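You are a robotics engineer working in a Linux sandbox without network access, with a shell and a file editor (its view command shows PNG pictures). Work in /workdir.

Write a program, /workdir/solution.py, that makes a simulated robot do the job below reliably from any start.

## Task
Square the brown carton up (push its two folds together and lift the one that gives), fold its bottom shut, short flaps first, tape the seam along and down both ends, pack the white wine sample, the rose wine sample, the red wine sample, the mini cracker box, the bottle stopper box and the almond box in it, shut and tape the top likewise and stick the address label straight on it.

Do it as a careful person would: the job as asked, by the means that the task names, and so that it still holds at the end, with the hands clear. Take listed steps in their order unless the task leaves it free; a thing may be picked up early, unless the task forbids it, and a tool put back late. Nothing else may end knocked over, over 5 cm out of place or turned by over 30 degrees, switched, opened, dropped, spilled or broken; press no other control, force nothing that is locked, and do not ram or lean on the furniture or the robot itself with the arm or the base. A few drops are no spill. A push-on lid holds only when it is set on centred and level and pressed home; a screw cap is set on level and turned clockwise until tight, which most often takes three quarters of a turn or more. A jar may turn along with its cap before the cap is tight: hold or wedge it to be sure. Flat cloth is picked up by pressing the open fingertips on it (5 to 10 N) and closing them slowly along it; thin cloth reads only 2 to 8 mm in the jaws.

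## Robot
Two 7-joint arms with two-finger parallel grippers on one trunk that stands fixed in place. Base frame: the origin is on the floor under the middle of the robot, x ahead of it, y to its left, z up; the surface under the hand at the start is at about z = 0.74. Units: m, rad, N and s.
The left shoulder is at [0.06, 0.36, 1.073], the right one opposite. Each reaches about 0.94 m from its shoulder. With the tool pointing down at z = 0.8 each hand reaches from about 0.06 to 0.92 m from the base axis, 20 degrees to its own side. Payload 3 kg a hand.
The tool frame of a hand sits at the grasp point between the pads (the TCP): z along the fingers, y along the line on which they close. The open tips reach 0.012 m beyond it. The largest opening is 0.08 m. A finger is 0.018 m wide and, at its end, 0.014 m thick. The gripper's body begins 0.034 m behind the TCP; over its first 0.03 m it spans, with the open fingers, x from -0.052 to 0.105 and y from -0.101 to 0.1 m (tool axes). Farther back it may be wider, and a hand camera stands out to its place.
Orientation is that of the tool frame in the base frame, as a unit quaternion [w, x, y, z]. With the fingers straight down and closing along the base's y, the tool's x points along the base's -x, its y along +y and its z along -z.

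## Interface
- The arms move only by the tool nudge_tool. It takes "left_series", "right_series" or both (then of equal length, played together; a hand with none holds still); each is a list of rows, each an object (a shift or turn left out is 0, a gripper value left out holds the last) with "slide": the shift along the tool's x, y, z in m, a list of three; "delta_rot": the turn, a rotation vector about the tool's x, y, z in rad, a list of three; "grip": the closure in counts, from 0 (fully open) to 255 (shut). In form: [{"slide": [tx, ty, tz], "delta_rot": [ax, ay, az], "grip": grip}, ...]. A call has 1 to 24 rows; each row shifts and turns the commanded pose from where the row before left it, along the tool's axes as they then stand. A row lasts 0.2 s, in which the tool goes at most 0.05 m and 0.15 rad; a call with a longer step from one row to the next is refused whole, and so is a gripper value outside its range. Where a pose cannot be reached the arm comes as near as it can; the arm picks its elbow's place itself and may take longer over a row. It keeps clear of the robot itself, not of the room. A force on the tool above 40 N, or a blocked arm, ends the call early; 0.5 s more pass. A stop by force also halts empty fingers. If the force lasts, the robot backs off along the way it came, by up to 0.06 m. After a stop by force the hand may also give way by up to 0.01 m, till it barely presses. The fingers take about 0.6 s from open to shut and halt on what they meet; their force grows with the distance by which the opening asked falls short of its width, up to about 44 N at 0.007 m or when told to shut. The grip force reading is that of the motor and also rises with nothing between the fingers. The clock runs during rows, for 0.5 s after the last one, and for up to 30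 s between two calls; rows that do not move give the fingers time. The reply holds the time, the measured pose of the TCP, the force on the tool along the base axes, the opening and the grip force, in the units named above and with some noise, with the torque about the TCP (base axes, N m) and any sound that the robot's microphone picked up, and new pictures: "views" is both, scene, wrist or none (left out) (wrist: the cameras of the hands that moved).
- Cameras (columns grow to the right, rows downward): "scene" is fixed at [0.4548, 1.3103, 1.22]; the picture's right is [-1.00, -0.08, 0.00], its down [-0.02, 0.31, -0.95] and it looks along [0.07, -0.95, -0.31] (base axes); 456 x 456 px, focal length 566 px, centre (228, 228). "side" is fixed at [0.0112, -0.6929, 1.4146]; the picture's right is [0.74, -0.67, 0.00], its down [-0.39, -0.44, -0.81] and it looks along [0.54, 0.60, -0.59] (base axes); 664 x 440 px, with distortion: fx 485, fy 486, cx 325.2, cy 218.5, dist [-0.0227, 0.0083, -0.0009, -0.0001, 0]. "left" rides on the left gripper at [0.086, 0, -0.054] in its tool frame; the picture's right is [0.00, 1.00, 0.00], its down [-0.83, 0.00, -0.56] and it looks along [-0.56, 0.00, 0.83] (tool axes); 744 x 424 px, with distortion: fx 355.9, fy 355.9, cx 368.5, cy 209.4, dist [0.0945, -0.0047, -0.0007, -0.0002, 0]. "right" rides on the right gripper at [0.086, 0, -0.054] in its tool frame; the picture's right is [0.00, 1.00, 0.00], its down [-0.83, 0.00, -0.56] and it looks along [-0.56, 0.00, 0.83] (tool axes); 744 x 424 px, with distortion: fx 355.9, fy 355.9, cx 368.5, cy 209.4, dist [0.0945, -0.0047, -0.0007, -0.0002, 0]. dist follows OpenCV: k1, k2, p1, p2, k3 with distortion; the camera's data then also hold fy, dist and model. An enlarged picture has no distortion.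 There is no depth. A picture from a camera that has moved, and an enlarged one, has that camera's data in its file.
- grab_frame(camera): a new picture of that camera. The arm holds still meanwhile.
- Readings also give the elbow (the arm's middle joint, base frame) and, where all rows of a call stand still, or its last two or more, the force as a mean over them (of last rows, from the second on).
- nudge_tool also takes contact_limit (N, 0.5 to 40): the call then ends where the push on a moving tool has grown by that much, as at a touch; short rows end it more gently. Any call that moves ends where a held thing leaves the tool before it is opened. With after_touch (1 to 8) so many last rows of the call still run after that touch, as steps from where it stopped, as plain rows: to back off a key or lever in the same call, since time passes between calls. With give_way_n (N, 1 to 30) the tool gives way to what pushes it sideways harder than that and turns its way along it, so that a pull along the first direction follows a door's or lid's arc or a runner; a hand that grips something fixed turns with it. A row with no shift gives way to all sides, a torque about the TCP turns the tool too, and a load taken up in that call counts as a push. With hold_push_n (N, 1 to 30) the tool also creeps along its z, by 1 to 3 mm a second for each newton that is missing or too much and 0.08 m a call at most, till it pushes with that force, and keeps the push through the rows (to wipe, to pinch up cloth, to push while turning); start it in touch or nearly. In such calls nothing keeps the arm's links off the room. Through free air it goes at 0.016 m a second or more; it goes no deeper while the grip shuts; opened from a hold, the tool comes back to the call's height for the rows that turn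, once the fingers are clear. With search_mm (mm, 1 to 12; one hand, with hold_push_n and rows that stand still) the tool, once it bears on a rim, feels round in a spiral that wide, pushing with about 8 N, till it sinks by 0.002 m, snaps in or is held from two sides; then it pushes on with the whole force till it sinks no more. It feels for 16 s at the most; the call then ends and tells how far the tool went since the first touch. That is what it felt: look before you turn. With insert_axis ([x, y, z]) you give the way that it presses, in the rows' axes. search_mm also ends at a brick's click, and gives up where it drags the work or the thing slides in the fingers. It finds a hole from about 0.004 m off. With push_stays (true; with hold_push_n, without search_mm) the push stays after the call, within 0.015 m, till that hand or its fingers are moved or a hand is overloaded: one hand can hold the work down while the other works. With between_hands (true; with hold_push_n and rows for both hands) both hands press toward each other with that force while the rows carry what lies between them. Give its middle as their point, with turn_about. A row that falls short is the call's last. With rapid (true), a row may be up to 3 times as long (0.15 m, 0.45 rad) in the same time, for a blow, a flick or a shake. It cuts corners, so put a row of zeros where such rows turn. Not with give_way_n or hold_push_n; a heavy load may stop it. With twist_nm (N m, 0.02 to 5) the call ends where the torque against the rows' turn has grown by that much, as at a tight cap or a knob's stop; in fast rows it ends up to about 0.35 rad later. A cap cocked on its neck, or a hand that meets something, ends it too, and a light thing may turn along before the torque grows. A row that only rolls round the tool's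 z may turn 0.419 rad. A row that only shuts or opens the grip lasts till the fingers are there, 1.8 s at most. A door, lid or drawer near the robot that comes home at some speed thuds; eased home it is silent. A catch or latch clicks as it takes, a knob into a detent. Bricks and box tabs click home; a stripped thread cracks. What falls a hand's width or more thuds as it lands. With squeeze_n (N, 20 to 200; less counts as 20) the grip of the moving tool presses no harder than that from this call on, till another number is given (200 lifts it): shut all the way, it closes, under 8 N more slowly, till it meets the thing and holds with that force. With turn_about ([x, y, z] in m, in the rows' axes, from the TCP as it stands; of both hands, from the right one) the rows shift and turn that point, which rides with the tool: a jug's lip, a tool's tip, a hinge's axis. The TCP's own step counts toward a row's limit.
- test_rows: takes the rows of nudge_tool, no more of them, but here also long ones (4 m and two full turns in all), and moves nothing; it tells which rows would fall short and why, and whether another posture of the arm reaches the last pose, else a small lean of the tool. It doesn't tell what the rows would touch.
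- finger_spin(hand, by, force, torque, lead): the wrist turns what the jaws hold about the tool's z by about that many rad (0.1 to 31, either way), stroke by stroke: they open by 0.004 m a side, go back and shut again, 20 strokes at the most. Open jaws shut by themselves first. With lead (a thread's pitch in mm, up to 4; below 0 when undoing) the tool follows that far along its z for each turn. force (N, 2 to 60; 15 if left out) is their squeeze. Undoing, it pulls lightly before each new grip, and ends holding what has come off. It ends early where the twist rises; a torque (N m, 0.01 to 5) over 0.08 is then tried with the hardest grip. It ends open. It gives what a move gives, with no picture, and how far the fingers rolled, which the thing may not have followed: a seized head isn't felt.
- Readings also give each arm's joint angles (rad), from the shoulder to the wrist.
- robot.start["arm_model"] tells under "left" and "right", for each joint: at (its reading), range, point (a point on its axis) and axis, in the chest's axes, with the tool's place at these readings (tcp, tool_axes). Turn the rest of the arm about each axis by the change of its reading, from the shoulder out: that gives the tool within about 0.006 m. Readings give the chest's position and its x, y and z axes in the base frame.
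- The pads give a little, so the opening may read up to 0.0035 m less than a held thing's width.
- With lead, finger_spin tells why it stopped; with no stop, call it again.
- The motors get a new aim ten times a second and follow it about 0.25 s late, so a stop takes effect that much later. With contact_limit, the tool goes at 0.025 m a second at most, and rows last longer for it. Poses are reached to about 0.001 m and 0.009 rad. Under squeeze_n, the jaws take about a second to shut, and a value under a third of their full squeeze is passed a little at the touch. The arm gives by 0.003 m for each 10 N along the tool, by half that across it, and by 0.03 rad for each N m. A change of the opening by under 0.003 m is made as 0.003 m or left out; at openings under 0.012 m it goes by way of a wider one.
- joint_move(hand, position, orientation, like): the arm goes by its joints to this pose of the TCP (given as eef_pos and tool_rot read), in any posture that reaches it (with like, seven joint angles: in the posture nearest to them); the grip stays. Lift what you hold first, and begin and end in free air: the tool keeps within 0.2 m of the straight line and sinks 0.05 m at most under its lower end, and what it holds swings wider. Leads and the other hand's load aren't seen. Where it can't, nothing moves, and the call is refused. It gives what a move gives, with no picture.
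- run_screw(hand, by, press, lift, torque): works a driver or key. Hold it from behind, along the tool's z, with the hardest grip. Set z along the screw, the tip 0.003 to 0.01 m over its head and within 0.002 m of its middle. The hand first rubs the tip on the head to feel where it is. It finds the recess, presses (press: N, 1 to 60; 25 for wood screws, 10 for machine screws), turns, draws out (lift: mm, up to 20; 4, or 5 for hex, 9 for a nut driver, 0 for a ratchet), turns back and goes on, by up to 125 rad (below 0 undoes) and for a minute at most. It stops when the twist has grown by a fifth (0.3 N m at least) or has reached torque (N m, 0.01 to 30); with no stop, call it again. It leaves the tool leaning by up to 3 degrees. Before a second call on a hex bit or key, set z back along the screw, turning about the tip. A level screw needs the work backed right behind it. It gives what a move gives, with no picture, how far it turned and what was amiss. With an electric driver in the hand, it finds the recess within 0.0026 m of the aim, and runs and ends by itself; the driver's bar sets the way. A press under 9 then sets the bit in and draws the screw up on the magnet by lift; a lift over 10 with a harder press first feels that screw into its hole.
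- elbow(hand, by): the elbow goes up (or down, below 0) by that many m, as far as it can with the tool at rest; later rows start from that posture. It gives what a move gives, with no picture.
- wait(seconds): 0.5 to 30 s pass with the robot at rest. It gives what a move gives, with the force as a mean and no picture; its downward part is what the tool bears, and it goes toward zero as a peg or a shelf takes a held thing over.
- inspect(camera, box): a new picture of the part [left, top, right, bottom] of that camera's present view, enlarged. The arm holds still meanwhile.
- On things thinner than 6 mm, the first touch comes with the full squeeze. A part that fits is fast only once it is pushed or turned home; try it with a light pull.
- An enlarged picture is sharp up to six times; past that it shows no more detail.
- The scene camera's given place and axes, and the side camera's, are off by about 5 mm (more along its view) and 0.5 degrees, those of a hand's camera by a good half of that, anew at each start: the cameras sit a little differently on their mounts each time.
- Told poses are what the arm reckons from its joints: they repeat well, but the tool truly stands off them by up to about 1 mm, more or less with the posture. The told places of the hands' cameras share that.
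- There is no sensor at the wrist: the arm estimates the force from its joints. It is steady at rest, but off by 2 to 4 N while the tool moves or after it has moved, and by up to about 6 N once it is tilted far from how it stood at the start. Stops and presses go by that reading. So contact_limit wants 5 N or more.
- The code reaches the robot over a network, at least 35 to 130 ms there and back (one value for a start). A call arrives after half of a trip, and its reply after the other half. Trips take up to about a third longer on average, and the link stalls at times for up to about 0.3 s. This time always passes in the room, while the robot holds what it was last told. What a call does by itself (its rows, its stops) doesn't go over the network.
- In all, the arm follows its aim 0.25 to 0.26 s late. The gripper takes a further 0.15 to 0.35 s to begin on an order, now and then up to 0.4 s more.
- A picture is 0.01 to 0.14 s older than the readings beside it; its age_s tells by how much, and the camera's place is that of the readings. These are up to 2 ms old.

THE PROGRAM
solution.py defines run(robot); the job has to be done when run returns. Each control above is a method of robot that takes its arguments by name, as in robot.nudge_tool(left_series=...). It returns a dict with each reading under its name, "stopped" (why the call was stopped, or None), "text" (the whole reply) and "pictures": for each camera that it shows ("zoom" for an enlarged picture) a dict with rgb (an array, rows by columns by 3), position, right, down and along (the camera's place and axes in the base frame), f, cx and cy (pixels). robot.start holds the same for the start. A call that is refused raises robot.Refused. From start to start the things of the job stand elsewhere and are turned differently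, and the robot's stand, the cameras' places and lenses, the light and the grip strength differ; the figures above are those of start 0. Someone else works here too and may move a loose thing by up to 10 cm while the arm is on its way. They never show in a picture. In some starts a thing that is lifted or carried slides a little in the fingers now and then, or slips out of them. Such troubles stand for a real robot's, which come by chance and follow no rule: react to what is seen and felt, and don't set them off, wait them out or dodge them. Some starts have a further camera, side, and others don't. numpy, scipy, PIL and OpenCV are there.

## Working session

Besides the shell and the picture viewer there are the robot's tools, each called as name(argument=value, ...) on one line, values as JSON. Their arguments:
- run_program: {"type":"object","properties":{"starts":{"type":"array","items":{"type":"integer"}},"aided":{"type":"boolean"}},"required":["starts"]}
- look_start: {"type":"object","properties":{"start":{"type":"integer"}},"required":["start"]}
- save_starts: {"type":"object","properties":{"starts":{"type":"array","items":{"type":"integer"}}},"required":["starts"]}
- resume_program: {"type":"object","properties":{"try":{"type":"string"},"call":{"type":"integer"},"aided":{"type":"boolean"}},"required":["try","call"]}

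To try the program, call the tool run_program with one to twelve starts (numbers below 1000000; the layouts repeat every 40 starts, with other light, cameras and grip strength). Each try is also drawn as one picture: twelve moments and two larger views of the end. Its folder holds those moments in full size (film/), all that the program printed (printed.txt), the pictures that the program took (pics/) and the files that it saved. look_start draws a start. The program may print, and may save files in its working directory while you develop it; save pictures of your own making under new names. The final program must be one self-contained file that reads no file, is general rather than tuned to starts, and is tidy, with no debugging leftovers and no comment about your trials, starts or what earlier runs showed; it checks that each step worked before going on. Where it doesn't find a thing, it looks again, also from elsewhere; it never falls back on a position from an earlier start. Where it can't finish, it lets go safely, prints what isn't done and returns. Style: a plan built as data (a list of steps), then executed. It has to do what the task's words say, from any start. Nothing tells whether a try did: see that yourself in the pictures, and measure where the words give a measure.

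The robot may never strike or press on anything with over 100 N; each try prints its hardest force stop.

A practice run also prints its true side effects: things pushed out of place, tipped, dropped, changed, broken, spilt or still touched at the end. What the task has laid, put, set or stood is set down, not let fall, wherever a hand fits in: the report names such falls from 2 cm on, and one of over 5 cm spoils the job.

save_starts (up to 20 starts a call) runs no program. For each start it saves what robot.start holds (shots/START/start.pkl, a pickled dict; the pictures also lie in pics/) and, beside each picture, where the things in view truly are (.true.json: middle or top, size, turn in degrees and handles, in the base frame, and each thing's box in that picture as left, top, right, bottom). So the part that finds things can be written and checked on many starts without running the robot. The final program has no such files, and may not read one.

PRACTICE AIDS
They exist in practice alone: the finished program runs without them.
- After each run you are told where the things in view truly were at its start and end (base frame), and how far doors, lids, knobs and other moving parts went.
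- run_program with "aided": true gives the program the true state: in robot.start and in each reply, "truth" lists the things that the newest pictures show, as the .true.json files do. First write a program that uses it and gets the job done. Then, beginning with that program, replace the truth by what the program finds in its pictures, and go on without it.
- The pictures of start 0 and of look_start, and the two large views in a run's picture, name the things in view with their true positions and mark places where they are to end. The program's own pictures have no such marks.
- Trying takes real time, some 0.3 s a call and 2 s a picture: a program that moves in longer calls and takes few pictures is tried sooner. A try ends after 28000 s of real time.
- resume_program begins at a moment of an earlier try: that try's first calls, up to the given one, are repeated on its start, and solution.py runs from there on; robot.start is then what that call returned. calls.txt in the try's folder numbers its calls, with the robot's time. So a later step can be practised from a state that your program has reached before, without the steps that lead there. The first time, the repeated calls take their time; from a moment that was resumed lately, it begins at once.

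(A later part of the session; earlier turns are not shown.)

run_program(starts=[43,18,21,23,24,9,12,25,27,47], aided=true)

```text
start 43: the program ran to its end; ended at 1120 s after 567 calls; force stops 0; side effects: none; picture: runs/092_start43/film.png
truly, at the start (base frame, m): brown carton middle [0.574, 0.198, 0.742], turned -85.0 degrees; white wine sample middle [0.407, 0.44, 0.758], turned -103.0 degrees; brown carton inside top [0.529, 0.195, 0.828], turned -85.0 degrees; rose wine sample middle [0.773, 0.521, 0.758], turned 79.0 degrees; red wine sample middle [0.584, 0.409, 0.758], turned 122.0 degrees; mini cracker box middle [0.739, 0.39, 0.757], turned 109.0 degrees; bottle stopper box middle [0.624, 0.545, 0.756], turned -175.0 degrees; almond box middle [0.81, 0.28, 0.755], turned -96.0 degrees; address label middle [0.654, -0.342, 0.815], turned -85.0 degrees; brown carton back wall middle [0.588, 0.029, 0.752], turned to 178.0 degrees (shut 90.0, open 0.0); brown carton right wall middle [0.591, -0.006, 0.745], turned to 2.0 degrees (shut 90.0, open 0.0); brown carton left bottom flap middle [0.481, 0.226, 0.749], turned to 0.0 degrees (shut 90.0, open 0.0); brown carton back top flap middle [0.681, 0.037, 0.752], turned to 0.0 degrees (shut 90.0, open 0.0); brown carton right top flap middle [0.68, 0.002, 0.745], turned to -0.0 degrees (shut 90.0, open 0.0); red tape gun middle [0.625, -0.188, 0.769], turned 5.0 degrees; brown carton back bottom flap middle [0.494, 0.021, 0.752], turned to 0.0 degrees (shut 90.0, open 0.0)
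truly, at the end (base frame, m): brown carton middle [0.531, 0.295, 0.792], turned 0.0 degrees; white wine sample middle [0.629, 0.19, 0.765], turned 91.0 degrees; brown carton inside top [0.532, 0.208, 0.748], turned 0.0 degrees; rose wine sample middle [0.434, 0.187, 0.765], turned -90.0 degrees; red wine sample middle [0.593, 0.19, 0.765], turned 91.0 degrees; mini cracker box middle [0.473, 0.188, 0.764], turned -90.0 degrees; bottle stopper box middle [0.535, 0.19, 0.759], turned 90.0 degrees; almond box middle [0.533, 0.19, 0.79], turned 90.0 degrees; address label middle [0.539, 0.166, 0.845], turned -90.0 degrees; brown carton front top flap middle [0.531, 0.252, 0.843], turned to 90.2 degrees (shut 90.0, open 0.0); brown carton left top flap middle [0.453, 0.208, 0.839], turned to 89.9 degrees (shut 90.0, open 0.0); brown carton left wall middle [0.41, 0.208, 0.792], turned to 89.9 degrees (shut 90.0, open 0.0); brown carton back top flap middle [0.532, 0.165, 0.843], turned to 90.2 degrees (shut 90.0, open 0.0); brown carton right top flap middle [0.61, 0.209, 0.839], turned to 89.9 degrees (shut 90.0, open 0.0)
truly, parts that move: brown carton back wall turns from 90 (shut) to 0 (open) degrees: 178 at the start, 45 to 178 on the way, 90.1 at the end; brown carton right wall turns from 90 (shut) to 0 (open) degrees: 2 at the start, 2 to 135 on the way, 89.9 at the end; brown carton left bottom flap turns from 90 (shut) to 0 (open) degrees: 0 at the start, 0 to 120.3 on the way, 89.7 at the end; brown carton back top flap turns from 90 (shut) to 0 (open) degrees: 0 at the start, 0 to 90.3 on the way, 90.2 at the end; brown carton right top flap turns from 90 (shut) to 0 (open) degrees: -0 at the start, -0 to 120 on the way, 89.9 at the end; brown carton back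 bottom flap turns from 90 (shut) to 0 (open) degrees: 0 at the start, -2.8 to 90.3 on the way, 90 at the end; brown carton right bottom flap turns from 90 (shut) to 0 (open) degrees: -0 at the start, -0 to 120.1 on the way, 89.7 at the end; brown carton left top flap turns from 90 (shut) to 0 (open) degrees: 0 at the start, -1.5 to 120.2 on the way, 89.9 at the end
tape the bottom: stopped in row 22 (right hand): the held thing left the tool; the commanded pose is now the measured one

start 18: the program ran to its end; ended at 1122 s after 557 calls; force stops 0; side effects: none; picture: runs/092_start18/film.png
truly, at the start (base frame, m): brown carton middle [0.561, 0.073, 0.742], turned -80.0 degrees; white wine sample middle [0.515, 0.255, 0.758], turned 168.0 degrees; brown carton inside top [0.518, 0.066, 0.828], turned -80.0 degrees; rose wine sample middle [0.797, 0.03, 0.758], turned -12.0 degrees; red wine sample middle [0.754, 0.193, 0.758], turned -116.0 degrees; mini cracker box middle [0.545, 0.393, 0.757], turned 21.0 degrees; bottle stopper box middle [0.789, 0.359, 0.756], turned -11.0 degrees; almond box middle [0.855, 0.271, 0.755], turned -54.0 degrees; address label middle [0.658, -0.566, 0.815], turned -108.0 degrees; brown carton back top flap middle [0.683, -0.078, 0.752], turned to 0.0 degrees (shut 90.0, open 0.0); brown carton back wall middle [0.591, -0.094, 0.752], turned to 178.0 degrees (shut 90.0, open 0.0); brown carton right wall middle [0.597, -0.129, 0.745], turned to 2.0 degrees (shut 90.0, open 0.0); brown carton left top flap middle [0.644, 0.123, 0.749], turned to 0.0 degrees (shut 90.0, open 0.0); brown carton left wall middle [0.555, 0.108, 0.749], turned to 2.0 degrees (shut 90.0, open 0.0); brown carton right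 bottom flap middle [0.508, -0.144, 0.745], turned to -0.0 degrees (shut 90.0, open 0.0); brown carton back bottom flap middle [0.498, -0.11, 0.752], turned to 0.0 degrees (shut 90.0, open 0.0)
truly, at the end (base frame, m): brown carton middle [0.569, 0.234, 0.792], turned -1.0 degrees; white wine sample middle [0.666, 0.126, 0.765], turned -91.0 degrees; brown carton inside top [0.568, 0.147, 0.748], turned -1.0 degrees; rose wine sample middle [0.47, 0.129, 0.765], turned -91.0 degrees; red wine sample middle [0.63, 0.128, 0.765], turned 89.0 degrees; mini cracker box middle [0.509, 0.13, 0.764], turned -91.0 degrees; bottle stopper box middle [0.571, 0.128, 0.759], turned 89.0 degrees; almond box middle [0.568, 0.129, 0.79], turned -90.0 degrees; address label middle [0.572, 0.103, 0.845], turned -90.0 degrees; brown carton front top flap middle [0.569, 0.191, 0.843], turned to 90.2 degrees (shut 90.0, open 0.0); brown carton left top flap middle [0.489, 0.148, 0.839], turned to 89.9 degrees (shut 90.0, open 0.0)
truly, parts that move: brown carton back top flap turns from 90 (shut) to 0 (open) degrees: 0 at the start, 0 to 90.3 on the way, 90.2 at the end; brown carton back wall turns from 90 (shut) to 0 (open) degrees: 178 at the start, 45 to 178 on the way, 90 at the end; brown carton right wall turns from 90 (shut) to 0 (open) degrees: 2 at the start, 2 to 135 on the way, 90 at the end; brown carton left top flap turns from 90 (shut) to 0 (open) degrees: 0 at the start, -1.5 to 118.7 on the way, 89.9 at the end; brown carton left wall turns from 90 (shut) to 0 (open) degrees: 2 at the start, 2 to 112.9 on the way, 90 at the end; brown carton right bottom flap turns from 90 (shut) to 0 (open) degrees: -0 at the start, -0 to 120.3 on the way, 89.7 at the end;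 brown carton back bottom flap turns from 90 (shut) to 0 (open) degrees: 0 at the start, -2.9 to 90.3 on the way, 90 at the end; brown carton left bottom flap turns from 90 (shut) to 0 (open) degrees: 0 at the start, 0 to 120.9 on the way, 89.7 at the end

start 21: the program ran to its end; ended at 1145 s after 598 calls; force stops 0; side effects: none; picture: runs/092_start21/film.png
truly, at the start (base frame, m): brown carton middle [0.604, 0.14, 0.742], turned -77.0 degrees; white wine sample middle [0.575, 0.358, 0.758], turned -30.0 degrees; brown carton inside top [0.561, 0.13, 0.828], turned -77.0 degrees; rose wine sample middle [0.721, 0.335, 0.758], turned -23.0 degrees; red wine sample middle [0.856, 0.233, 0.758], turned -39.0 degrees; mini cracker box middle [0.846, 0.516, 0.757], turned -146.0 degrees; bottle stopper box middle [0.537, 0.453, 0.756], turned 19.0 degrees; almond box middle [0.691, 0.509, 0.755], turned 139.0 degrees; address label middle [0.681, -0.409, 0.815], turned -90.0 degrees; brown carton back wall middle [0.644, -0.025, 0.752], turned to 178.0 degrees (shut 90.0, open 0.0); brown carton back top flap middle [0.735, -0.003, 0.752], turned to 0.0 degrees (shut 90.0, open 0.0); brown carton right wall middle [0.652, -0.059, 0.745], turned to 2.0 degrees (shut 90.0, open 0.0); brown carton back bottom flap middle [0.552, -0.047, 0.752], turned to 0.0 degrees (shut 90.0, open 0.0); brown carton right bottom flap middle [0.564, -0.08, 0.745], turned to -0.0 degrees (shut 90.0, open 0.0); brown carton front top flap middle [0.695, 0.162, 0.742], turned to 0.0 degrees (shut 90.0, open 0.0); brown carton left wall middle [0.596, 0.174, 0.749], turned to 2.0 degrees (shut 90.0, open 0.0)
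truly, at the end (base frame, m): brown carton middle [0.624, 0.246, 0.792], turned -11.0 degrees; white wine sample middle [0.699, 0.124, 0.765], turned -101.0 degrees; brown carton inside top [0.608, 0.161, 0.748], turned -11.0 degrees; rose wine sample middle [0.509, 0.162, 0.765], turned -101.0 degrees; red wine sample middle [0.664, 0.134, 0.765], turned -101.0 degrees; mini cracker box middle [0.547, 0.154, 0.764], turned -101.0 degrees; bottle stopper box middle [0.605, 0.143, 0.759], turned -101.0 degrees; almond box middle [0.604, 0.144, 0.79], turned 79.0 degrees; address label middle [0.608, 0.117, 0.845], turned -100.0 degrees; brown carton left top flap middle [0.531, 0.176, 0.839], turned to 89.9 degrees (shut 90.0, open 0.0); brown carton front top flap middle [0.616, 0.204, 0.843], turned to 90.2 degrees (shut 90.0, open 0.0); brown carton left wall middle [0.488, 0.184, 0.792], turned to 89.9 degrees (shut 90.0, open 0.0)
truly, parts that move: brown carton back wall turns from 90 (shut) to 0 (open) degrees: 178 at the start, 45 to 178 on the way, 90.1 at the end; brown carton back top flap turns from 90 (shut) to 0 (open) degrees: 0 at the start, -0.2 to 90.3 on the way, 90.2 at the end; brown carton right wall turns from 90 (shut) to 0 (open) degrees: 2 at the start, 2 to 135 on the way, 89.9 at the end; brown carton back bottom flap turns from 90 (shut) to 0 (open) degrees: 0 at the start, -2.7 to 90.3 on the way, 90 at the end; brown carton right bottom flap turns from 90 (shut) to 0 (open) degrees: -0 at the start, -0 to 119.2 on the way, 89.7 at the end; brown carton front top flap turns from 90 (shut) to 0 (open) degrees: 0 at the start, -1.5 to 90.3 on the way, 90.2 at the end; brown carton left wall turns from 90 (shut) to 0 (open) degrees: 2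 at the start, 2 to 113.9 on the way, 89.9 at the end; brown carton left top flap turns from 90 (shut) to 0 (open) degrees: 0 at the start, -1.5 to 120 on the way, 89.9 at the end
fold the bottom shut: the right hand fell short by 0.020 m and 0.01 rad

start 23: the program ran to its end; ended at 1227 s after 618 calls; force stops 2, the hardest at 40 N; side effects: none; picture: runs/092_start23/film.png
truly, at the start (base frame, m): brown carton middle [0.469, 0.124, 0.742], turned -75.0 degrees; white wine sample middle [0.455, 0.308, 0.758], turned 18.0 degrees; brown carton inside top [0.426, 0.112, 0.828], turned -75.0 degrees; rose wine sample middle [0.529, 0.456, 0.758], turned 132.0 degrees; red wine sample middle [0.729, 0.253, 0.758], turned -144.0 degrees; mini cracker box middle [0.382, 0.459, 0.757], turned -34.0 degrees; bottle stopper box middle [0.637, 0.439, 0.756], turned 94.0 degrees; almond box middle [0.7, 0.35, 0.755], turned -103.0 degrees; address label middle [0.563, -0.432, 0.815], turned -61.0 degrees; brown carton back wall middle [0.513, -0.04, 0.752], turned to 178.0 degrees (shut 90.0, open 0.0); brown carton back bottom flap middle [0.423, -0.065, 0.752], turned to 0.0 degrees (shut 90.0, open 0.0); brown carton right wall middle [0.523, -0.074, 0.745], turned to 2.0 degrees (shut 90.0, open 0.0); brown carton right bottom flap middle [0.436, -0.098, 0.745], turned to -0.0 degrees (shut 90.0, open 0.0); brown carton back top flap middle [0.604, -0.016, 0.752], turned to 0.0 degrees (shut 90.0, open 0.0); brown carton right top flap middle [0.609, -0.051, 0.745], turned to -0.0 degrees (shut 90.0, open 0.0); brown carton front bottom flap middle [0.379, 0.099, 0.742], turned to 0.0 degrees (shut 90.0, open 0.0)
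truly, at the end (base frame, m): brown carton middle [0.527, 0.248, 0.792], turned -1.0 degrees; white wine sample middle [0.624, 0.141, 0.765], turned -90.0 degrees; brown carton inside top [0.525, 0.162, 0.748], turned -1.0 degrees; rose wine sample middle [0.429, 0.142, 0.765], turned 89.0 degrees; red wine sample middle [0.588, 0.141, 0.765], turned 90.0 degrees; mini cracker box middle [0.469, 0.142, 0.764], turned -91.0 degrees; bottle stopper box middle [0.529, 0.141, 0.759], turned -91.0 degrees; almond box middle [0.528, 0.144, 0.79], turned -92.0 degrees; address label middle [0.533, 0.12, 0.845], turned -90.0 degrees; label feeder middle [0.586, -0.419, 0.777], turned -61.0 degrees; brown carton front top flap middle [0.526, 0.205, 0.843], turned to 90.2 degrees (shut 90.0, open 0.0); brown carton left top flap middle [0.447, 0.163, 0.839], turned to 89.9 degrees (shut 90.0, open 0.0)
truly, parts that move: brown carton back wall turns from 90 (shut) to 0 (open) degrees: 178 at the start, 45.5 to 178 on the way, 90.2 at the end; brown carton back bottom flap turns from 90 (shut) to 0 (open) degrees: 0 at the start, -2.7 to 90.1 on the way, 90 at the end; brown carton right wall turns from 90 (shut) to 0 (open) degrees: 2 at the start, 2 to 134.5 on the way, 89.8 at the end; brown carton right bottom flap turns from 90 (shut) to 0 (open) degrees: -0 at the start, -0.1 to 118.9 on the way, 89.7 at the end; brown carton back top flap turns from 90 (shut) to 0 (open) degrees: 0 at the start, -0.1 to 90.1 on the way, 90 at the end; brown carton right top flap turns from 90 (shut) to 0 (open) degrees: -0 at the start, -0.1 to 120.6 on the way, 89.9 at the end; brown carton front bottom flap turns from 90 (shut) to 0 (open) degrees: 0 at the start, -1.4 to 90.2 on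 the way, 90 at the end; brown carton left top flap turns from 90 (shut) to 0 (open) degrees: 0 at the start, 0 to 118.5 on the way, 89.9 at the end
square the carton up: stopped in row 10 (left hand): the force on the tool passed its limit at 40 N (the readings are from after the stop); the commanded pose is now the measured one
square the carton up: stopped in row 12 (left hand): the force on the tool passed its limit at 40 N (the readings are from after the stop); the commanded pose is now the measured one
pack the almond box: stopped in row 12 (left hand): the arm was blocked (forearm on something outside); the commanded pose is now the measured one
pack the almond box: stopped in row 12 (left hand): the arm was blocked (forearm on something outside); the commanded pose is now the measured one

start 24: the program ran to its end; ended at 1127 s after 567 calls; force stops 0; side effects: none; picture: runs/092_start24/film.png
truly, at the start (base frame, m): brown carton middle [0.501, 0.283, 0.742], turned -71.0 degrees; white wine sample middle [0.548, 0.573, 0.758], turned -106.0 degrees; brown carton inside top [0.458, 0.269, 0.828], turned -71.0 degrees; rose wine sample middle [0.416, 0.652, 0.758], turned -88.0 degrees; red wine sample middle [0.719, 0.354, 0.758], turned 94.0 degrees; mini cracker box middle [0.654, 0.475, 0.757], turned -171.0 degrees; bottle stopper box middle [0.755, 0.5, 0.756], turned 86.0 degrees; almond box middle [0.358, 0.516, 0.755], turned -35.0 degrees; address label middle [0.573, -0.251, 0.815], turned -96.0 degrees; brown carton back bottom flap middle [0.467, 0.092, 0.752], turned to 0.0 degrees (shut 90.0, open 0.0); brown carton right bottom flap middle [0.482, 0.06, 0.745], turned to -0.0 degrees (shut 90.0, open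 0.0); brown carton back wall middle [0.556, 0.122, 0.752], turned to 178.0 degrees (shut 90.0, open 0.0); brown carton right wall middle [0.567, 0.089, 0.745], turned to 2.0 degrees (shut 90.0, open 0.0); brown carton back top flap middle [0.645, 0.153, 0.752], turned to 0.0 degrees (shut 90.0, open 0.0); brown carton front bottom flap middle [0.412, 0.253, 0.742], turned to 0.0 degrees (shut 90.0, open 0.0); red tape gun middle [0.636, -0.045, 0.769], turned 12.0 degrees
truly, at the end (base frame, m): brown carton middle [0.504, 0.311, 0.792], turned 4.0 degrees; white wine sample middle [0.607, 0.212, 0.765], turned 94.0 degrees; brown carton inside top [0.51, 0.225, 0.748], turned 4.0 degrees; rose wine sample middle [0.414, 0.196, 0.765], turned 94.0 degrees; red wine sample middle [0.571, 0.208, 0.765], turned 94.0 degrees; mini cracker box middle [0.453, 0.201, 0.764], turned 94.0 degrees; bottle stopper box middle [0.514, 0.205, 0.759], turned -86.0 degrees; almond box middle [0.511, 0.206, 0.79], turned -87.0 degrees; address label middle [0.518, 0.181, 0.845], turned -84.0 degrees; brown carton front top flap middle [0.507, 0.268, 0.843], turned to 90.2 degrees (shut 90.0, open 0.0); brown carton left top flap middle [0.431, 0.219, 0.839], turned to 89.9 degrees (shut 90.0, open 0.0); brown carton right top flap middle [0.588, 0.23, 0.839], turned to 89.9 degrees (shut 90.0, open 0.0); brown carton back top flap middle [0.513, 0.181, 0.843], turned to 90.2 degrees (shut 90.0, open 0.0); brown carton left wall middle [0.388, 0.216, 0.792], turned to 89.9 degrees (shut 90.0, open 0.0)
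truly, parts that move: brown carton back bottom flap turns from 90 (shut) to 0 (open) degrees: 0 at the start, -2.8 to 90.3 on the way, 90 at the end; brown carton right bottom flap turns from 90 (shut) to 0 (open) degrees: -0 at the start, -0 to 117.2 on the way, 89.7 at the end; brown carton back wall turns from 90 (shut) to 0 (open) degrees: 178 at the start, 45.8 to 178 on the way, 90.1 at the end; brown carton right wall turns from 90 (shut) to 0 (open) degrees: 2 at the start, 2 to 134.3 on the way, 89.9 at the end; brown carton back top flap turns from 90 (shut) to 0 (open) degrees: 0 at the start, -0.1 to 90.3 on the way, 90.2 at the end; brown carton front bottom flap turns from 90 (shut) to 0 (open) degrees: 0 at the start, -1.4 to 90.2 on the way, 90 at the end; brown carton left wall turns from 90 (shut) to 0 (open) degrees: 2 at the start, 2 to 111.4 on the way, 89.9 at the end; brown carton left bottom flap turns from 90 (shut) to 0 (open) degrees: 0 at the start, 0 to 122.4 on the way, 89.7 at the end
pack the bottle stopper box: stopped in row 7 (left hand): the held thing left the tool; the commanded pose is now the measured one

start 9: the program ran to its end; ended at 1354 s after 664 calls; force stops 3, the hardest at 40 N; side effects: none; picture: runs/092_start9/film.png
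truly, at the start (base frame, m): brown carton middle [0.528, 0.136, 0.742], turned 7.0 degrees; white wine sample middle [0.4, 0.369, 0.758], turned -16.0 degrees; brown carton inside top [0.534, 0.091, 0.828], turned 7.0 degrees; rose wine sample middle [0.321, 0.309, 0.758], turned -77.0 degrees; red wine sample middle [0.682, 0.426, 0.758], turned 26.0 degrees; mini cracker box middle [0.432, 0.499, 0.757], turned 139.0 degrees; bottle stopper box middle [0.525, 0.414, 0.756], turned -51.0 degrees; almond box middle [0.625, 0.523, 0.755], turned -81.0 degrees; address label middle [0.758, -0.317, 0.815], turned -82.0 degrees; brown carton left bottom flap middle [0.504, 0.042, 0.749], turned to 0.0 degrees (shut 90.0, open 0.0); brown carton front bottom flap middle [0.54, 0.043, 0.742], turned to 0.0 degrees (shut 90.0, open 0.0); brown carton left wall middle [0.494, 0.131, 0.749], turned to 2.0 degrees (shut 90.0, open 0.0); red tape gun middle [0.633, -0.173, 0.769], turned 6.0 degrees; brown carton back bottom flap middle [0.708, 0.063, 0.752], turned to 0.0 degrees (shut 90.0, open 0.0); brown carton left top flap middle [0.483, 0.221, 0.749], turned to 0.0 degrees (shut 90.0, open 0.0); brown carton front top flap middle [0.517, 0.229, 0.742], turned to 0.0 degrees (shut 90.0, open 0.0)
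truly, at the end (base frame, m): brown carton middle [0.543, 0.28, 0.792], turned -2.0 degrees; white wine sample middle [0.637, 0.172, 0.765], turned -90.0 degrees; brown carton inside top [0.541, 0.193, 0.748], turned -2.0 degrees; rose wine sample middle [0.442, 0.177, 0.765], turned -92.0 degrees; red wine sample middle [0.601, 0.175, 0.765], turned -90.0 degrees; mini cracker box middle [0.481, 0.176, 0.764], turned 88.0 degrees; bottle stopper box middle [0.544, 0.174, 0.759], turned -91.0 degrees; almond box middle [0.541, 0.176, 0.79], turned 89.0 degrees; address label middle [0.547, 0.149, 0.845], turned -89.0 degrees; brown carton front top flap middle [0.542, 0.237, 0.843], turned to 90.2 degrees (shut 90.0, open 0.0); brown carton left top flap middle [0.462, 0.195, 0.839], turned to 89.9 degrees (shut 90.0, open 0.0); brown carton left wall middle [0.419, 0.197, 0.792], turned to 90.1 degrees (shut 90.0, open 0.0); brown carton back top flap middle [0.539, 0.15, 0.843], turned to 90.2 degrees (shut 90.0, open 0.0)
truly, parts that move: brown carton left bottom flap turns from 90 (shut) to 0 (open) degrees: 0 at the start, 0 to 121.5 on the way, 89.7 at the end; brown carton front bottom flap turns from 90 (shut) to 0 (open) degrees: 0 at the start, -1.5 to 90.3 on the way, 90 at the end; brown carton left wall turns from 90 (shut) to 0 (open) degrees: 2 at the start, 2 to 112.5 on the way, 90.1 at the end; brown carton back bottom flap turns from 90 (shut) to 0 (open) degrees: 0 at the start, -2.7 to 90.2 on the way, 90 at the end; brown carton left top flap turns from 90 (shut) to 0 (open) degrees: 0 at the start, 0 to 119.3 on the way, 89.9 at the end; brown carton front top flap turns from 90 (shut) to 0 (open) degrees: 0 at the start, -1.5 to 90.3 on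 the way, 90.2 at the end; brown carton back top flap turns from 90 (shut) to 0 (open) degrees: 0 at the start, 0 to 90.3 on the way, 90.2 at the end; brown carton right top flap turns from 90 (shut) to 0 (open) degrees: -0 at the start, -0 to 121.6 on the way, 89.9 at the end
make room: stopped in row 11 (left hand): the held thing left the tool; the commanded pose is now the measured one
make room: stopped in row 6 (left hand): the held thing left the tool; the commanded pose is now the measured one
square the carton up: stopped in row 10 (left hand): the force on the tool passed its limit at 40 N (the readings are from after the stop); the commanded pose is now the measured one
square the carton up: stopped in row 10 (left hand): the force on the tool passed its limit at 40 N (the readings are from after the stop); the commanded pose is now the measured one
square the carton up: stopped in row 11 (left hand): the force on the tool passed its limit at 40 N (the readings are from after the stop); the commanded pose is now the measured one

start 12: the program ran to its end; ended at 460 s after 245 calls; force stops 6, the hardest at 104 N; side effects: none; picture: runs/092_start12/film.png
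truly, at the start (base frame, m): brown carton middle [0.576, -0.108, 0.742], turned 36.0 degrees; white wine sample middle [0.45, 0.222, 0.758], turned 32.0 degrees; brown carton inside top [0.602, -0.144, 0.828], turned 36.0 degrees; rose wine sample middle [0.638, 0.168, 0.758], turned 15.0 degrees; red wine sample middle [0.487, 0.447, 0.758], turned -178.0 degrees; mini cracker box middle [0.471, 0.326, 0.757], turned 137.0 degrees; bottle stopper box middle [0.475, 0.136, 0.756], turned -169.0 degrees; almond box middle [0.582, 0.255, 0.755], turned -163.0 degrees; address label middle [0.599, -0.545, 0.815], turned -54.0 degrees; brown carton left bottom flap middle [0.6, -0.201, 0.749], turned to 0.0 degrees (shut 90.0, open 0.0); red tape gun middle [0.619, -0.336, 0.769], turned -11.0 degrees; brown carton left wall middle [0.547, -0.129, 0.749], turned to 2.0 degrees (shut 90.0, open 0.0); brown carton front bottom flap middle [0.631, -0.184, 0.742], turned to 0.0 degrees (shut 90.0, open 0.0); brown carton left top flap middle [0.494, -0.056, 0.749], turned to 0.0 degrees (shut 90.0, open 0.0); brown carton front top flap middle [0.52, -0.032, 0.742], turned to 0.0 degrees (shut 90.0, open 0.0); brown carton back top flap middle [0.658, 0.068, 0.752], turned to 0.0 degrees (shut 90.0, open 0.0)
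truly, at the end (base frame, m): brown carton middle [0.646, 0.175, 0.742], turned -106.0 degrees; white wine sample middle [0.668, 0.352, 0.758], turned 45.0 degrees; brown carton inside top [0.604, 0.187, 0.828], turned -106.0 degrees; rose wine sample middle [0.791, 0.327, 0.758], turned 45.0 degrees; red wine sample middle [0.487, 0.447, 0.758], turned -178.0 degrees; mini cracker box middle [0.439, 0.325, 0.757], turned 90.0 degrees; bottle stopper box middle [0.541, 0.351, 0.756], turned -135.0 degrees; almond box middle [0.616, 0.426, 0.755], turned -135.0 degrees; address label middle [0.599, -0.545, 0.815], turned -54.0 degrees; label feeder middle [0.62, -0.53, 0.777], turned -54.0 degrees; brown carton left bottom flap middle [0.572, 0.243, 0.783], turned to 0.0 degrees (shut 90.0, open 0.0)
truly, parts that move: brown carton left bottom flap turns from 90 (shut) to 0 (open) degrees: 0 at the start, 0 to 0 on the way, 0 at the end; brown carton left wall turns from 90 (shut) to 0 (open) degrees: 2 at the start, 2 to 90.9 on the way, 26.2 at the end; brown carton front bottom flap turns from 90 (shut) to 0 (open) degrees: 0 at the start, 0 to 1.1 on the way, 0.8 at the end; brown carton left top flap turns from 90 (shut) to 0 (open) degrees: 0 at the start, 0 to 0.4 on the way, 0.2 at the end; brown carton front top flap turns from 90 (shut) to 0 (open) degrees: 0 at the start, 0 to 0.6 on the way, 0.4 at the end; brown carton back top flap turns from 90 (shut) to 0 (open) degrees: 0 at the start, 0 to 0.6 on the way, 0.6 at the end; brown carton right top flap turns from 90 (shut) to 0 (open) degrees: -0 at the start, -0.1 to -0 on the way, -0.1 at the end; brown carton back wall turns from 90 (shut) to 0 (open) degrees: 178 at the start, 89.1 to 178 on the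 way, 153.8 at the end
square the carton up: stopped in row 13 (left hand): the force on the tool passed its limit at 40 N (the readings are from after the stop); the commanded pose is now the measured one
square the carton up: stopped in row 7 (right hand): the force on the tool passed its limit at 41 N (the readings are from after the stop); the commanded pose is now the measured one
square the carton up: stopped in row 3 (right hand): the force on the tool passed its limit at 40 N (the readings are from after the stop); the commanded pose is now the measured one
square the carton up: stopped in row 5 (left hand): the force on the tool passed its limit at 46 N (the readings are from after the stop); the commanded pose is now the measured one
square the carton up: stopped in row 6 (left hand): the force on the tool passed its limit at 74 N (the readings are from after the stop); the commanded pose is now the measured one
square the carton up: stopped in row 6 (left hand): the force on the tool passed its limit at 104 N (the readings are from after the stop); the commanded pose is now the measured one

start 25: the program ran to its end; ended at 1257 s after 739 calls; force stops 0; side effects: parcel crackers broken; parcel crackers was dropped, not set down; mini cracker box was let fall 5 cm into its place; picture: runs/092_start25/film.png
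truly, at the start (base frame, m): brown carton middle [0.607, -0.066, 0.742], turned -97.0 degrees; white wine sample middle [0.54, 0.101, 0.758], turned -17.0 degrees; brown carton inside top [0.563, -0.061, 0.828], turned -97.0 degrees; rose wine sample middle [0.849, 0.259, 0.758], turned -9.0 degrees; red wine sample middle [0.805, -0.175, 0.758], turned 164.0 degrees; mini cracker box middle [0.688, 0.286, 0.757], turned -72.0 degrees; bottle stopper box middle [0.76, 0.26, 0.756], turned 82.0 degrees; almond box middle [0.839, 0.16, 0.755], turned -3.0 degrees; address label middle [0.576, -0.612, 0.815], turned -97.0 degrees; brown carton back wall middle [0.587, -0.235, 0.752], turned to 178.0 degrees (shut 90.0, open 0.0); brown carton back bottom flap middle [0.493, -0.224, 0.752], turned to 0.0 degrees (shut 90.0, open 0.0); brown carton right wall middle [0.582, -0.27, 0.745], turned to 2.0 degrees (shut 90.0, open 0.0); brown carton right bottom flap middle [0.493, -0.259, 0.745], turned to -0.0 degrees (shut 90.0, open 0.0); brown carton back top flap middle [0.68, -0.246, 0.752], turned to 0.0 degrees (shut 90.0, open 0.0); brown carton front bottom flap middle [0.514, -0.055, 0.742], turned to 0.0 degrees (shut 90.0, open 0.0); brown carton left wall middle [0.611, -0.032, 0.749], turned to 2.0 degrees (shut 90.0, open 0.0)
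truly, at the end (base frame, m): brown carton middle [0.599, 0.209, 0.792], turned -6.0 degrees; white wine sample middle [0.685, 0.095, 0.765], turned -95.0 degrees; brown carton inside top [0.59, 0.123, 0.748], turned -6.0 degrees; red wine sample middle [0.649, 0.098, 0.765], turned 85.0 degrees; mini cracker box middle [0.814, 0.425, 0.757], turned 0.0 degrees; bottle stopper box middle [0.715, 0.3, 0.756], turned 89.0 degrees; almond box middle [0.565, 0.449, 0.755], turned -1.0 degrees; address label middle [0.576, -0.612, 0.815], turned -97.0 degrees; brown carton front top flap middle [0.599, 0.21, 0.886], turned to -1.5 degrees (shut 90.0, open 0.0); red tape gun middle [0.58, -0.457, 0.769], turned -7.0 degrees; brown carton left top flap middle [0.468, 0.135, 0.882], turned to -1.5 degrees (shut 90.0, open 0.0); label feeder middle [0.602, -0.615, 0.777], turned -97.0 degrees
truly, parts that move: brown carton back wall turns from 90 (shut) to 0 (open) degrees: 178 at the start, 45.1 to 178 on the way, 90.1 at the end; brown carton back bottom flap turns from 90 (shut) to 0 (open) degrees: 0 at the start, -2.8 to 90.3 on the way, 90 at the end; brown carton right wall turns from 90 (shut) to 0 (open) degrees: 2 at the start, 2 to 134.9 on the way, 89.9 at the end; brown carton right bottom flap turns from 90 (shut) to 0 (open) degrees: -0 at the start, -0 to 119.9 on the way, 89.7 at the end; brown carton back top flap turns from 90 (shut) to 0 (open) degrees: 0 at the start, -0.2 to 1 on the way, 0.9 at the end; brown carton front bottom flap turns from 90 (shut) to 0 (open) degrees: 0 at the start, -1.5 to 90.2 on the way, 90 at the end; brown carton left wall turns from 90 (shut) to 0 (open) degrees: 2 at the start, 2 to 113.1 on the way, 89.9 at the end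; brown carton right top flap turns from 90 (shut) to 0 (open) degrees: -0 at the start, -0 to -0 on the way, -0 at the end
pack the mini cracker box: the mini cracker box is not in the box
pack the mini cracker box: the mini cracker box was not caught
pack the mini cracker box: the mini cracker box was not caught
pack the mini cracker box: the mini cracker box was not caught

start 27: the program ran to its end; ended at 1352 s after 698 calls; force stops 0; side effects: none; picture: runs/092_start27/film.png
truly, at the start (base frame, m): brown carton middle [0.604, 0.0, 0.742], turned -104.0 degrees; white wine sample middle [0.601, 0.374, 0.758], turned 34.0 degrees; brown carton inside top [0.56, 0.011, 0.828], turned -104.0 degrees; rose wine sample middle [0.642, 0.18, 0.758], turned -119.0 degrees; red wine sample middle [0.851, -0.031, 0.758], turned -148.0 degrees; mini cracker box middle [0.54, 0.281, 0.757], turned 22.0 degrees; bottle stopper box middle [0.734, 0.285, 0.756], turned 115.0 degrees; almond box middle [0.789, 0.146, 0.755], turned 14.0 degrees; address label middle [0.508, -0.538, 0.815], turned -104.0 degrees; brown carton back bottom flap middle [0.472, -0.143, 0.752], turned to 0.0 degrees (shut 90.0, open 0.0); brown carton back wall middle [0.563, -0.165, 0.752], turned to 178.0 degrees (shut 90.0, open 0.0); brown carton right bottom flap middle [0.467, -0.178, 0.745], turned to -0.0 degrees (shut 90.0, open 0.0); brown carton front bottom flap middle [0.512, 0.022, 0.742], turned to 0.0 degrees (shut 90.0, open 0.0); brown carton back top flap middle [0.654, -0.187, 0.752], turned to 0.0 degrees (shut 90.0, open 0.0); brown carton left bottom flap middle [0.525, 0.056, 0.749], turned to 0.0 degrees (shut 90.0, open 0.0); brown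 carton left wall middle [0.612, 0.034, 0.749], turned to 2.0 degrees (shut 90.0, open 0.0)
truly, at the end (base frame, m): brown carton middle [0.603, 0.204, 0.792], turned -10.0 degrees; white wine sample middle [0.68, 0.082, 0.765], turned -100.0 degrees; brown carton inside top [0.587, 0.118, 0.748], turned -10.0 degrees; rose wine sample middle [0.486, 0.116, 0.765], turned 80.0 degrees; red wine sample middle [0.645, 0.088, 0.765], turned 80.0 degrees; mini cracker box middle [0.524, 0.109, 0.764], turned -100.0 degrees; bottle stopper box middle [0.587, 0.097, 0.759], turned 80.0 degrees; almond box middle [0.585, 0.098, 0.79], turned -100.0 degrees; address label middle [0.584, 0.076, 0.845], turned -99.0 degrees; label feeder middle [0.533, -0.544, 0.777], turned -104.0 degrees; red tape gun middle [0.529, -0.382, 0.769], turned -14.0 degrees
truly, parts that move: brown carton back bottom flap turns from 90 (shut) to 0 (open) degrees: 0 at the start, -2.8 to 90.3 on the way, 90 at the end; brown carton back wall turns from 90 (shut) to 0 (open) degrees: 178 at the start, 45 to 178 on the way, 90.3 at the end; brown carton right bottom flap turns from 90 (shut) to 0 (open) degrees: -0 at the start, -0 to 118.8 on the way, 89.7 at the end; brown carton front bottom flap turns from 90 (shut) to 0 (open) degrees: 0 at the start, -1.5 to 90.3 on the way, 90 at the end; brown carton back top flap turns from 90 (shut) to 0 (open) degrees: 0 at the start, -0.7 to 90.3 on the way, 90.2 at the end; brown carton left bottom flap turns from 90 (shut) to 0 (open) degrees: 0 at the start, 0 to 120.1 on the way, 89.7 at the end; brown carton left wall turns from 90 (shut) to 0 (open) degrees: 2 at the start, 2 to 114 on the way, 89.7 at the end; brown carton right wall turns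 from 90 (shut) to 0 (open) degrees: 2 at the start, 2 to 135 on the way, 89.7 at the end
pack the white wine sample: stopped in row 13 (left hand): the held thing left the tool; the commanded pose is now the measured one
tape the top: the tape gun has slid in the hand

start 47: the program ran to its end; ended at 1146 s after 585 calls; force stops 0; side effects: none; picture: runs/092_start47/film.png
truly, at the start (base frame, m): brown carton middle [0.593, 0.025, 0.742], turned -100.0 degrees; white wine sample middle [0.623, 0.329, 0.758], turned -35.0 degrees; brown carton inside top [0.549, 0.032, 0.828], turned -100.0 degrees; rose wine sample middle [0.821, -0.024, 0.758], turned 86.0 degrees; red wine sample middle [0.719, 0.226, 0.758], turned 1.0 degrees; mini cracker box middle [0.539, 0.413, 0.757], turned 88.0 degrees; bottle stopper box middle [0.423, 0.128, 0.756], turned 70.0 degrees; almond box middle [0.734, 0.352, 0.755], turned 167.0 degrees; address label middle [0.539, -0.576, 0.815], turned -90.0 degrees; brown carton back top flap middle [0.655, -0.159, 0.752], turned to 0.0 degrees (shut 90.0, open 0.0); brown carton right top flap middle [0.645, -0.193, 0.745], turned to -0.0 degrees (shut 90.0, open 0.0); brown carton back wall middle [0.563, -0.143, 0.752], turned to 178.0 degrees (shut 90.0, open 0.0); brown carton right wall middle [0.557, -0.177, 0.745], turned to 2.0 degrees (shut 90.0, open 0.0); brown carton back bottom flap middle [0.471, -0.126, 0.752], turned to 0.0 degrees (shut 90.0, open 0.0); brown carton right bottom flap middle [0.468, -0.161, 0.745], turned to -0.0 degrees (shut 90.0, open 0.0); brown carton front top flap middle [0.686, 0.008, 0.742], turned to 0.0 degrees (shut 90.0, open 0.0)
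truly, at the end (base frame, m): brown carton middle [0.522, 0.251, 0.792], turned 0.0 degrees; white wine sample middle [0.62, 0.146, 0.765], turned -90.0 degrees; brown carton inside top [0.522, 0.165, 0.748], turned 0.0 degrees; rose wine sample middle [0.424, 0.145, 0.765], turned 89.0 degrees; red wine sample middle [0.584, 0.146, 0.765], turned -90.0 degrees; mini cracker box middle [0.463, 0.147, 0.764], turned -91.0 degrees; bottle stopper box middle [0.525, 0.147, 0.759], turned 91.0 degrees; address label middle [0.527, 0.123, 0.845], turned -89.0 degrees; brown carton front top flap middle [0.522, 0.208, 0.843], turned to 90.2 degrees (shut 90.0, open 0.0); label feeder middle [0.565, -0.576, 0.777], turned -90.0 degrees; red tape gun middle [0.57, -0.407, 0.769], turned -3.0 degrees; brown carton left top flap middle [0.444, 0.165, 0.839], turned to 89.9 degrees (shut 90.0, open 0.0)
truly, parts that move: brown carton back top flap turns from 90 (shut) to 0 (open) degrees: 0 at the start, 0 to 90.3 on the way, 90.2 at the end; brown carton right top flap turns from 90 (shut) to 0 (open) degrees: -0 at the start, -0 to 121 on the way, 89.9 at the end; brown carton back wall turns from 90 (shut) to 0 (open) degrees: 178 at the start, 45 to 178 on the way, 90.3 at the end; brown carton right wall turns from 90 (shut) to 0 (open) degrees: 2 at the start, 2 to 135 on the way, 89.7 at the end; brown carton back bottom flap turns from 90 (shut) to 0 (open) degrees: 0 at the start, -2.8 to 90.3 on the way, 90 at the end; brown carton right bottom flap turns from 90 (shut) to 0 (open) degrees: -0 at the start, -0 to 119.2 on the way, 89.7 at the end; brown carton front top flap turns from 90 (shut) to 0 (open) degrees: 0 at the start, -1.5 to 90.3 on the way, 90.2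 at the end; brown carton left wall turns from 90 (shut) to 0 (open) degrees: 2 at the start, 2 to 115 on the way, 89.7 at the end
make room: stopped in row 6 (left hand): the held thing left the tool; the commanded pose is now the measured one
```

```bash
cd /workdir; for s in 12 9 23; do echo "## $s"; awk '/== square/,/== stand/' runs/092_start$s/log.txt | grep -v "^\.   find\|jm \[" | grep -B6 -A0 "TROUBLE" | cut -c1-175; done
```

```text
## 12
 285.3 l [0.658 0.197 0.754] e [3 9 0] 0.01 F [ 4 15  0] w0.048  
 285.3 r [ 0.517 -0.206  0.759] e [-1 -7 -2] 0.01 F [ -6 -17   2] w0.048  
 287.7 l [0.658 0.197 0.754] e [3 8 0] 0.01 F [ 4 14 -1] w0.048  
 287.7 r [ 0.525 -0.187  0.835] e [-1 -5  1] 0.01 F [ -6 -13   8] w0.048  
 290.7 l [0.656 0.193 0.755] e [  2   6 -23] 0.18 F [1 1 0] w0.048 [ 0.04  0.74  0.21  1.9   0.06  0.53 -1.75] row 13 (left hand): the force on the tool passed its limit 
 290.7 r [ 0.544 -0.128  0.902] e [-27 -77 -10] 0.17 F [0 0 2] w0.048 [ 0.39  0.47  0.21  1.86 -0.46  1.37 -0.42] row 13 (left hand): the force on the tool passed its limit 
TROUBLE stopped in row 13 (left hand): the force on the tool passed its limit at 40 N (the readings are from after the @square_up:1472 raise_fold:1456 follow:294
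--
.316.8 r [ 0.52  -0.201  0.784] e [ 0 -1  0] 0.00 F [-1  0  2] w0.048  
.319.1 r [ 0.527 -0.177  0.783] e [-1  0 -1] 0.00 F [ 0 -1  1] w0.048  
 324.5 l [0.668 0.232 0.767] e [2 5 1] 0.02 F [ 2  8 -2] w0.048  
 324.5 r [ 0.567 -0.063  0.917] e [-1 -2  2] 0.01 F [-6 -7 12] w0.048  
 326.6 l [0.672 0.243 0.779] e [ 5 16  1] 0.05 F [ 3  5 -2] w0.048 [-0.17  0.74  0.31  1.84  0.28  0.69 -2.04] row 7 (right hand): the force on the tool passed its limit 
 326.6 r [ 0.581 -0.028  0.926] e [ 0 -6 15] 0.01 F [-2 -3  7] w0.048  row 7 (right hand): the force on the tool passed its limit 
TROUBLE stopped in row 7 (right hand): the force on the tool passed its limit at 41 N (the readings are from after the @square_up:1479 raise_fold:1456 follow:294
--
.358.1 r [ 0.555 -0.136  0.812] e [0 0 0] 0.01 F [ 0 -1  0] w0.048  
 363.6 l [0.677 0.273 0.772] e [2 8 0] 0.03 F [ 4 14 -2] w0.048  
 363.6 r [ 0.594 -0.012  0.923] e [ 1 -4  7] 0.01 F [-8 -8 18] w0.048  
 365.1 l [0.678 0.277 0.779] e [ 3 12  1] 0.04 F [ 6 22 -1] w0.048  
 365.1 r [0.6   0.009 0.926] e [ 1 -4 15] 0.01 F [ -8 -12  34] w0.049  
 366.2 l [0.68  0.286 0.812] e [ -41 -132 -236] 0.02 F [0 2 0] w0.048  row 3 (right hand): the force on the tool passed its limit 
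TROUBLE stopped in row 3 (right hand): the force on the tool passed its limit at 40 N (the readings are from after the @square_up:1479 raise_fold:1457 shift:328 move:324 follo
--
.386.1 r [ 0.581 -0.29   1.12 ] e [0 0 0] 0.00 F [0 0 0] w0.048  
  COMFORT right -11.87
 392.6 l [0.69  0.317 0.788] e [2 0 5] 0.01 F [-3 -1 14] w0.049  
.392.6 r [ 0.561 -0.123  0.854] e [ 0 -1  0] 0.00 F [-1  0  1] w0.048  
 394.1 l [0.693 0.317 0.788] e [ 8 12 35] 0.03 F [ 0  1 10] w0.048  row 5 (left hand): the force on the tool passed its limit a
 394.1 r [ 0.561 -0.122  0.842] e [-2 -7 18] 0.00 F [0 0 1] w0.048  row 5 (left hand): the force on the tool passed its limit a
TROUBLE stopped in row 5 (left hand): the force on the tool passed its limit at 46 N (the readings are from after the  @square_up:1477 come_to_folds:1436 follow:294
--
    CMP tube [0.605 0.029] -106 err [ 6 17] -0.3 angle 2
.413.9 l [0.581 0.25  1.12 ] e [0 0 0] 0.00 F [-1  0  1] w0.048  
.413.9 r [ 0.581 -0.29   1.12 ] e [0 0 0] 0.00 F [0 0 0] w0.048  
  COMFORT right -11.86
 420.9 l [0.689 0.316 0.789] e [0 0 6] 0.01 F [-1  1  4] w0.048  row 6 (left hand): the force on the tool passed its limit a
 420.9 r [ 0.56  -0.124  0.857] e [-1 -2  3] 0.01 F [ 1 -1  0] w0.048  row 6 (left hand): the force on the tool passed its limit a
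TROUBLE stopped in row 6 (left hand): the force on the tool passed its limit at 74 N (the readings are from after the  @square_up:1477 come_to_folds:1435 follow:294
--
    CMP tube [0.605 0.029] -106 err [ 6 17] -0.2 angle 2
.440.6 l [0.581 0.25  1.12 ] e [ 0 -1  0] 0.00 F [ 0 -1  1] w0.048  
.440.6 r [ 0.581 -0.29   1.12 ] e [0 0 0] 0.00 F [0 0 0] w0.048  
  COMFORT right -11.88
 447.3 l [0.688 0.314 0.789] e [ 0 -2  6] 0.00 F [ 1 -1  1] w0.048  row 6 (left hand): the force on the tool passed its limit a
 447.3 r [ 0.561 -0.123  0.858] e [ 0 -1  5] 0.01 F [0 0 1] w0.048  row 6 (left hand): the force on the tool passed its limit a
TROUBLE stopped in row 6 (left hand): the force on the tool passed its limit at 104 N (the readings are from after the @square_up:1477 come_to_folds:1435 follow:294
## 9
.276.1 l [0.501 0.383 1.12 ] e [ 1 -1  0] 0.00 F [ 0  0 -3] w0.048  
.276.1 r [ 0.501 -0.157  1.12 ] e [0 0 0] 0.00 F [-1 -1  0] w0.048  
.282.9 l [0.451 0.366 0.783] e [0 1 0] 0.00 F [-2  0  0] w0.048  
.282.9 r [ 0.553 -0.085  0.783] e [-1  0 -1] 0.00 F [0 0 0] w0.048  
 285.4 l [0.45  0.363 0.754] e [-4 10  1] 0.01 F [-1  1 -1] w0.048  row 10 (left hand): the force on the tool passed its limit 
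 285.4 r [ 0.554 -0.086  0.755] e [ 2 -7  1] 0.00 F [-1  1  0] w0.048  row 10 (left hand): the force on the tool passed its limit 
TROUBLE stopped in row 10 (left hand): the force on the tool passed its limit at 40 N (the readings are from after the @square_up:1470 come_to_folds:1436 follow:294
--
.303.9 l [0.503 0.408 1.12 ] e [ 0 -1  0] 0.00 F [-1  1  1] w0.048  
.303.9 r [ 0.503 -0.131  1.12 ] e [0 0 0] 0.00 F [-1 -1  1] w0.048  
.310.6 l [0.449 0.365 0.783] e [-1  0  0] 0.01 F [-2  0  0] w0.048  
.310.6 r [ 0.554 -0.084  0.784] e [0 1 0] 0.00 F [0 0 2] w0.048  
 313.2 l [0.452 0.364 0.754] e [-1 10  1] 0.00 F [ 0  1 -1] w0.048  row 10 (left hand): the force on the tool passed its limit 
 313.2 r [ 0.554 -0.084  0.754] e [ 1 -6  0] 0.00 F [-1  0  0] w0.048  row 10 (left hand): the force on the tool passed its limit 
TROUBLE stopped in row 10 (left hand): the force on the tool passed its limit at 40 N (the readings are from after the @square_up:1470 come_to_folds:1436 follow:294
--
.332.9 l [0.502 0.409 1.12 ] e [0 0 0] 0.00 F [-3  0 -1] w0.048  
.332.9 r [ 0.502 -0.132  1.12 ] e [-1  0  0] 0.00 F [-1  0  0] w0.048  
.339.6 l [0.45  0.366 0.783] e [-1  0  0] 0.00 F [-2  0 -1] w0.048  
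.339.6 r [ 0.554 -0.084  0.784] e [0 1 0] 0.00 F [ 1 -1  1] w0.048  
 342.6 l [0.453 0.356 0.754] e [0 3 1] 0.01 F [-3  0 -2] w0.048  row 11 (left hand): the force on the tool passed its limit 
 342.6 r [ 0.554 -0.08   0.754] e [ 2 -2  0] 0.01 F [ 0 -1  0] w0.048  row 11 (left hand): the force on the tool passed its limit 
TROUBLE stopped in row 11 (left hand): the force on the tool passed its limit at 40 N (the readings are from after the @square_up:1470 come_to_folds:1436 follow:294
## 23
.120.7 l [0.493 0.308 1.12 ] e [0 0 0] 0.00 F [ 0 -1 -1] w0.048  
.120.7 r [ 0.494 -0.232  1.12 ] e [0 0 0] 0.00 F [-1  1 -2] w0.048  
.125.4 l [0.496 0.291 0.784] e [1 0 1] 0.00 F [ 0 -1  1] w0.048  
.125.4 r [ 0.504 -0.17   0.784] e [0 0 0] 0.01 F [0 0 0] w0.048  
 127.8 l [0.495 0.291 0.754] e [-1 12  1] 0.01 F [1 0 0] w0.048  row 10 (left hand): the force on the tool passed its limit 
 127.8 r [ 0.505 -0.171  0.754] e [ 0 -8 -1] 0.00 F [-1  0  0] w0.048  row 10 (left hand): the force on the tool passed its limit 
TROUBLE stopped in row 10 (left hand): the force on the tool passed its limit at 40 N (the readings are from after the @square_up:1470 come_to_folds:1436 follow:294
--
 160.2 l [0.495 0.291 0.753] e [0 7 0] 0.01 F [ 0 19 -1] w0.048  
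 160.2 r [ 0.506 -0.137  0.759] e [ 1 -8 -1] 0.01 F [  0 -21   0] w0.048  
 162.6 l [0.495 0.289 0.753] e [1 6 0] 0.01 F [ 0 14 -2] w0.048  
 162.6 r [ 0.506 -0.116  0.835] e [ 1 -5  1] 0.01 F [  0 -15   3] w0.048  
 165.8 l [0.496 0.287 0.754] e [  0   6 -24] 0.18 F [ 0  1 -4] w0.048 [-0.08  0.44  0.24  2.54  0.39  0.15 -1.79] row 12 (left hand): the force on the tool passed its limit 
 165.8 r [ 0.503 -0.059  0.899] e [  3 -85 -13] 0.20 F [ 0 -2  0] w0.048 [ 0.36  0.45  0.41  1.94 -0.61  1.3  -0.49] row 12 (left hand): the force on the tool passed its limit
TROUBLE stopped in row 12 (left hand): the force on the tool passed its limit at 40 N (the readings are from after the @square_up:1472 raise_fold:1456 follow:294
```

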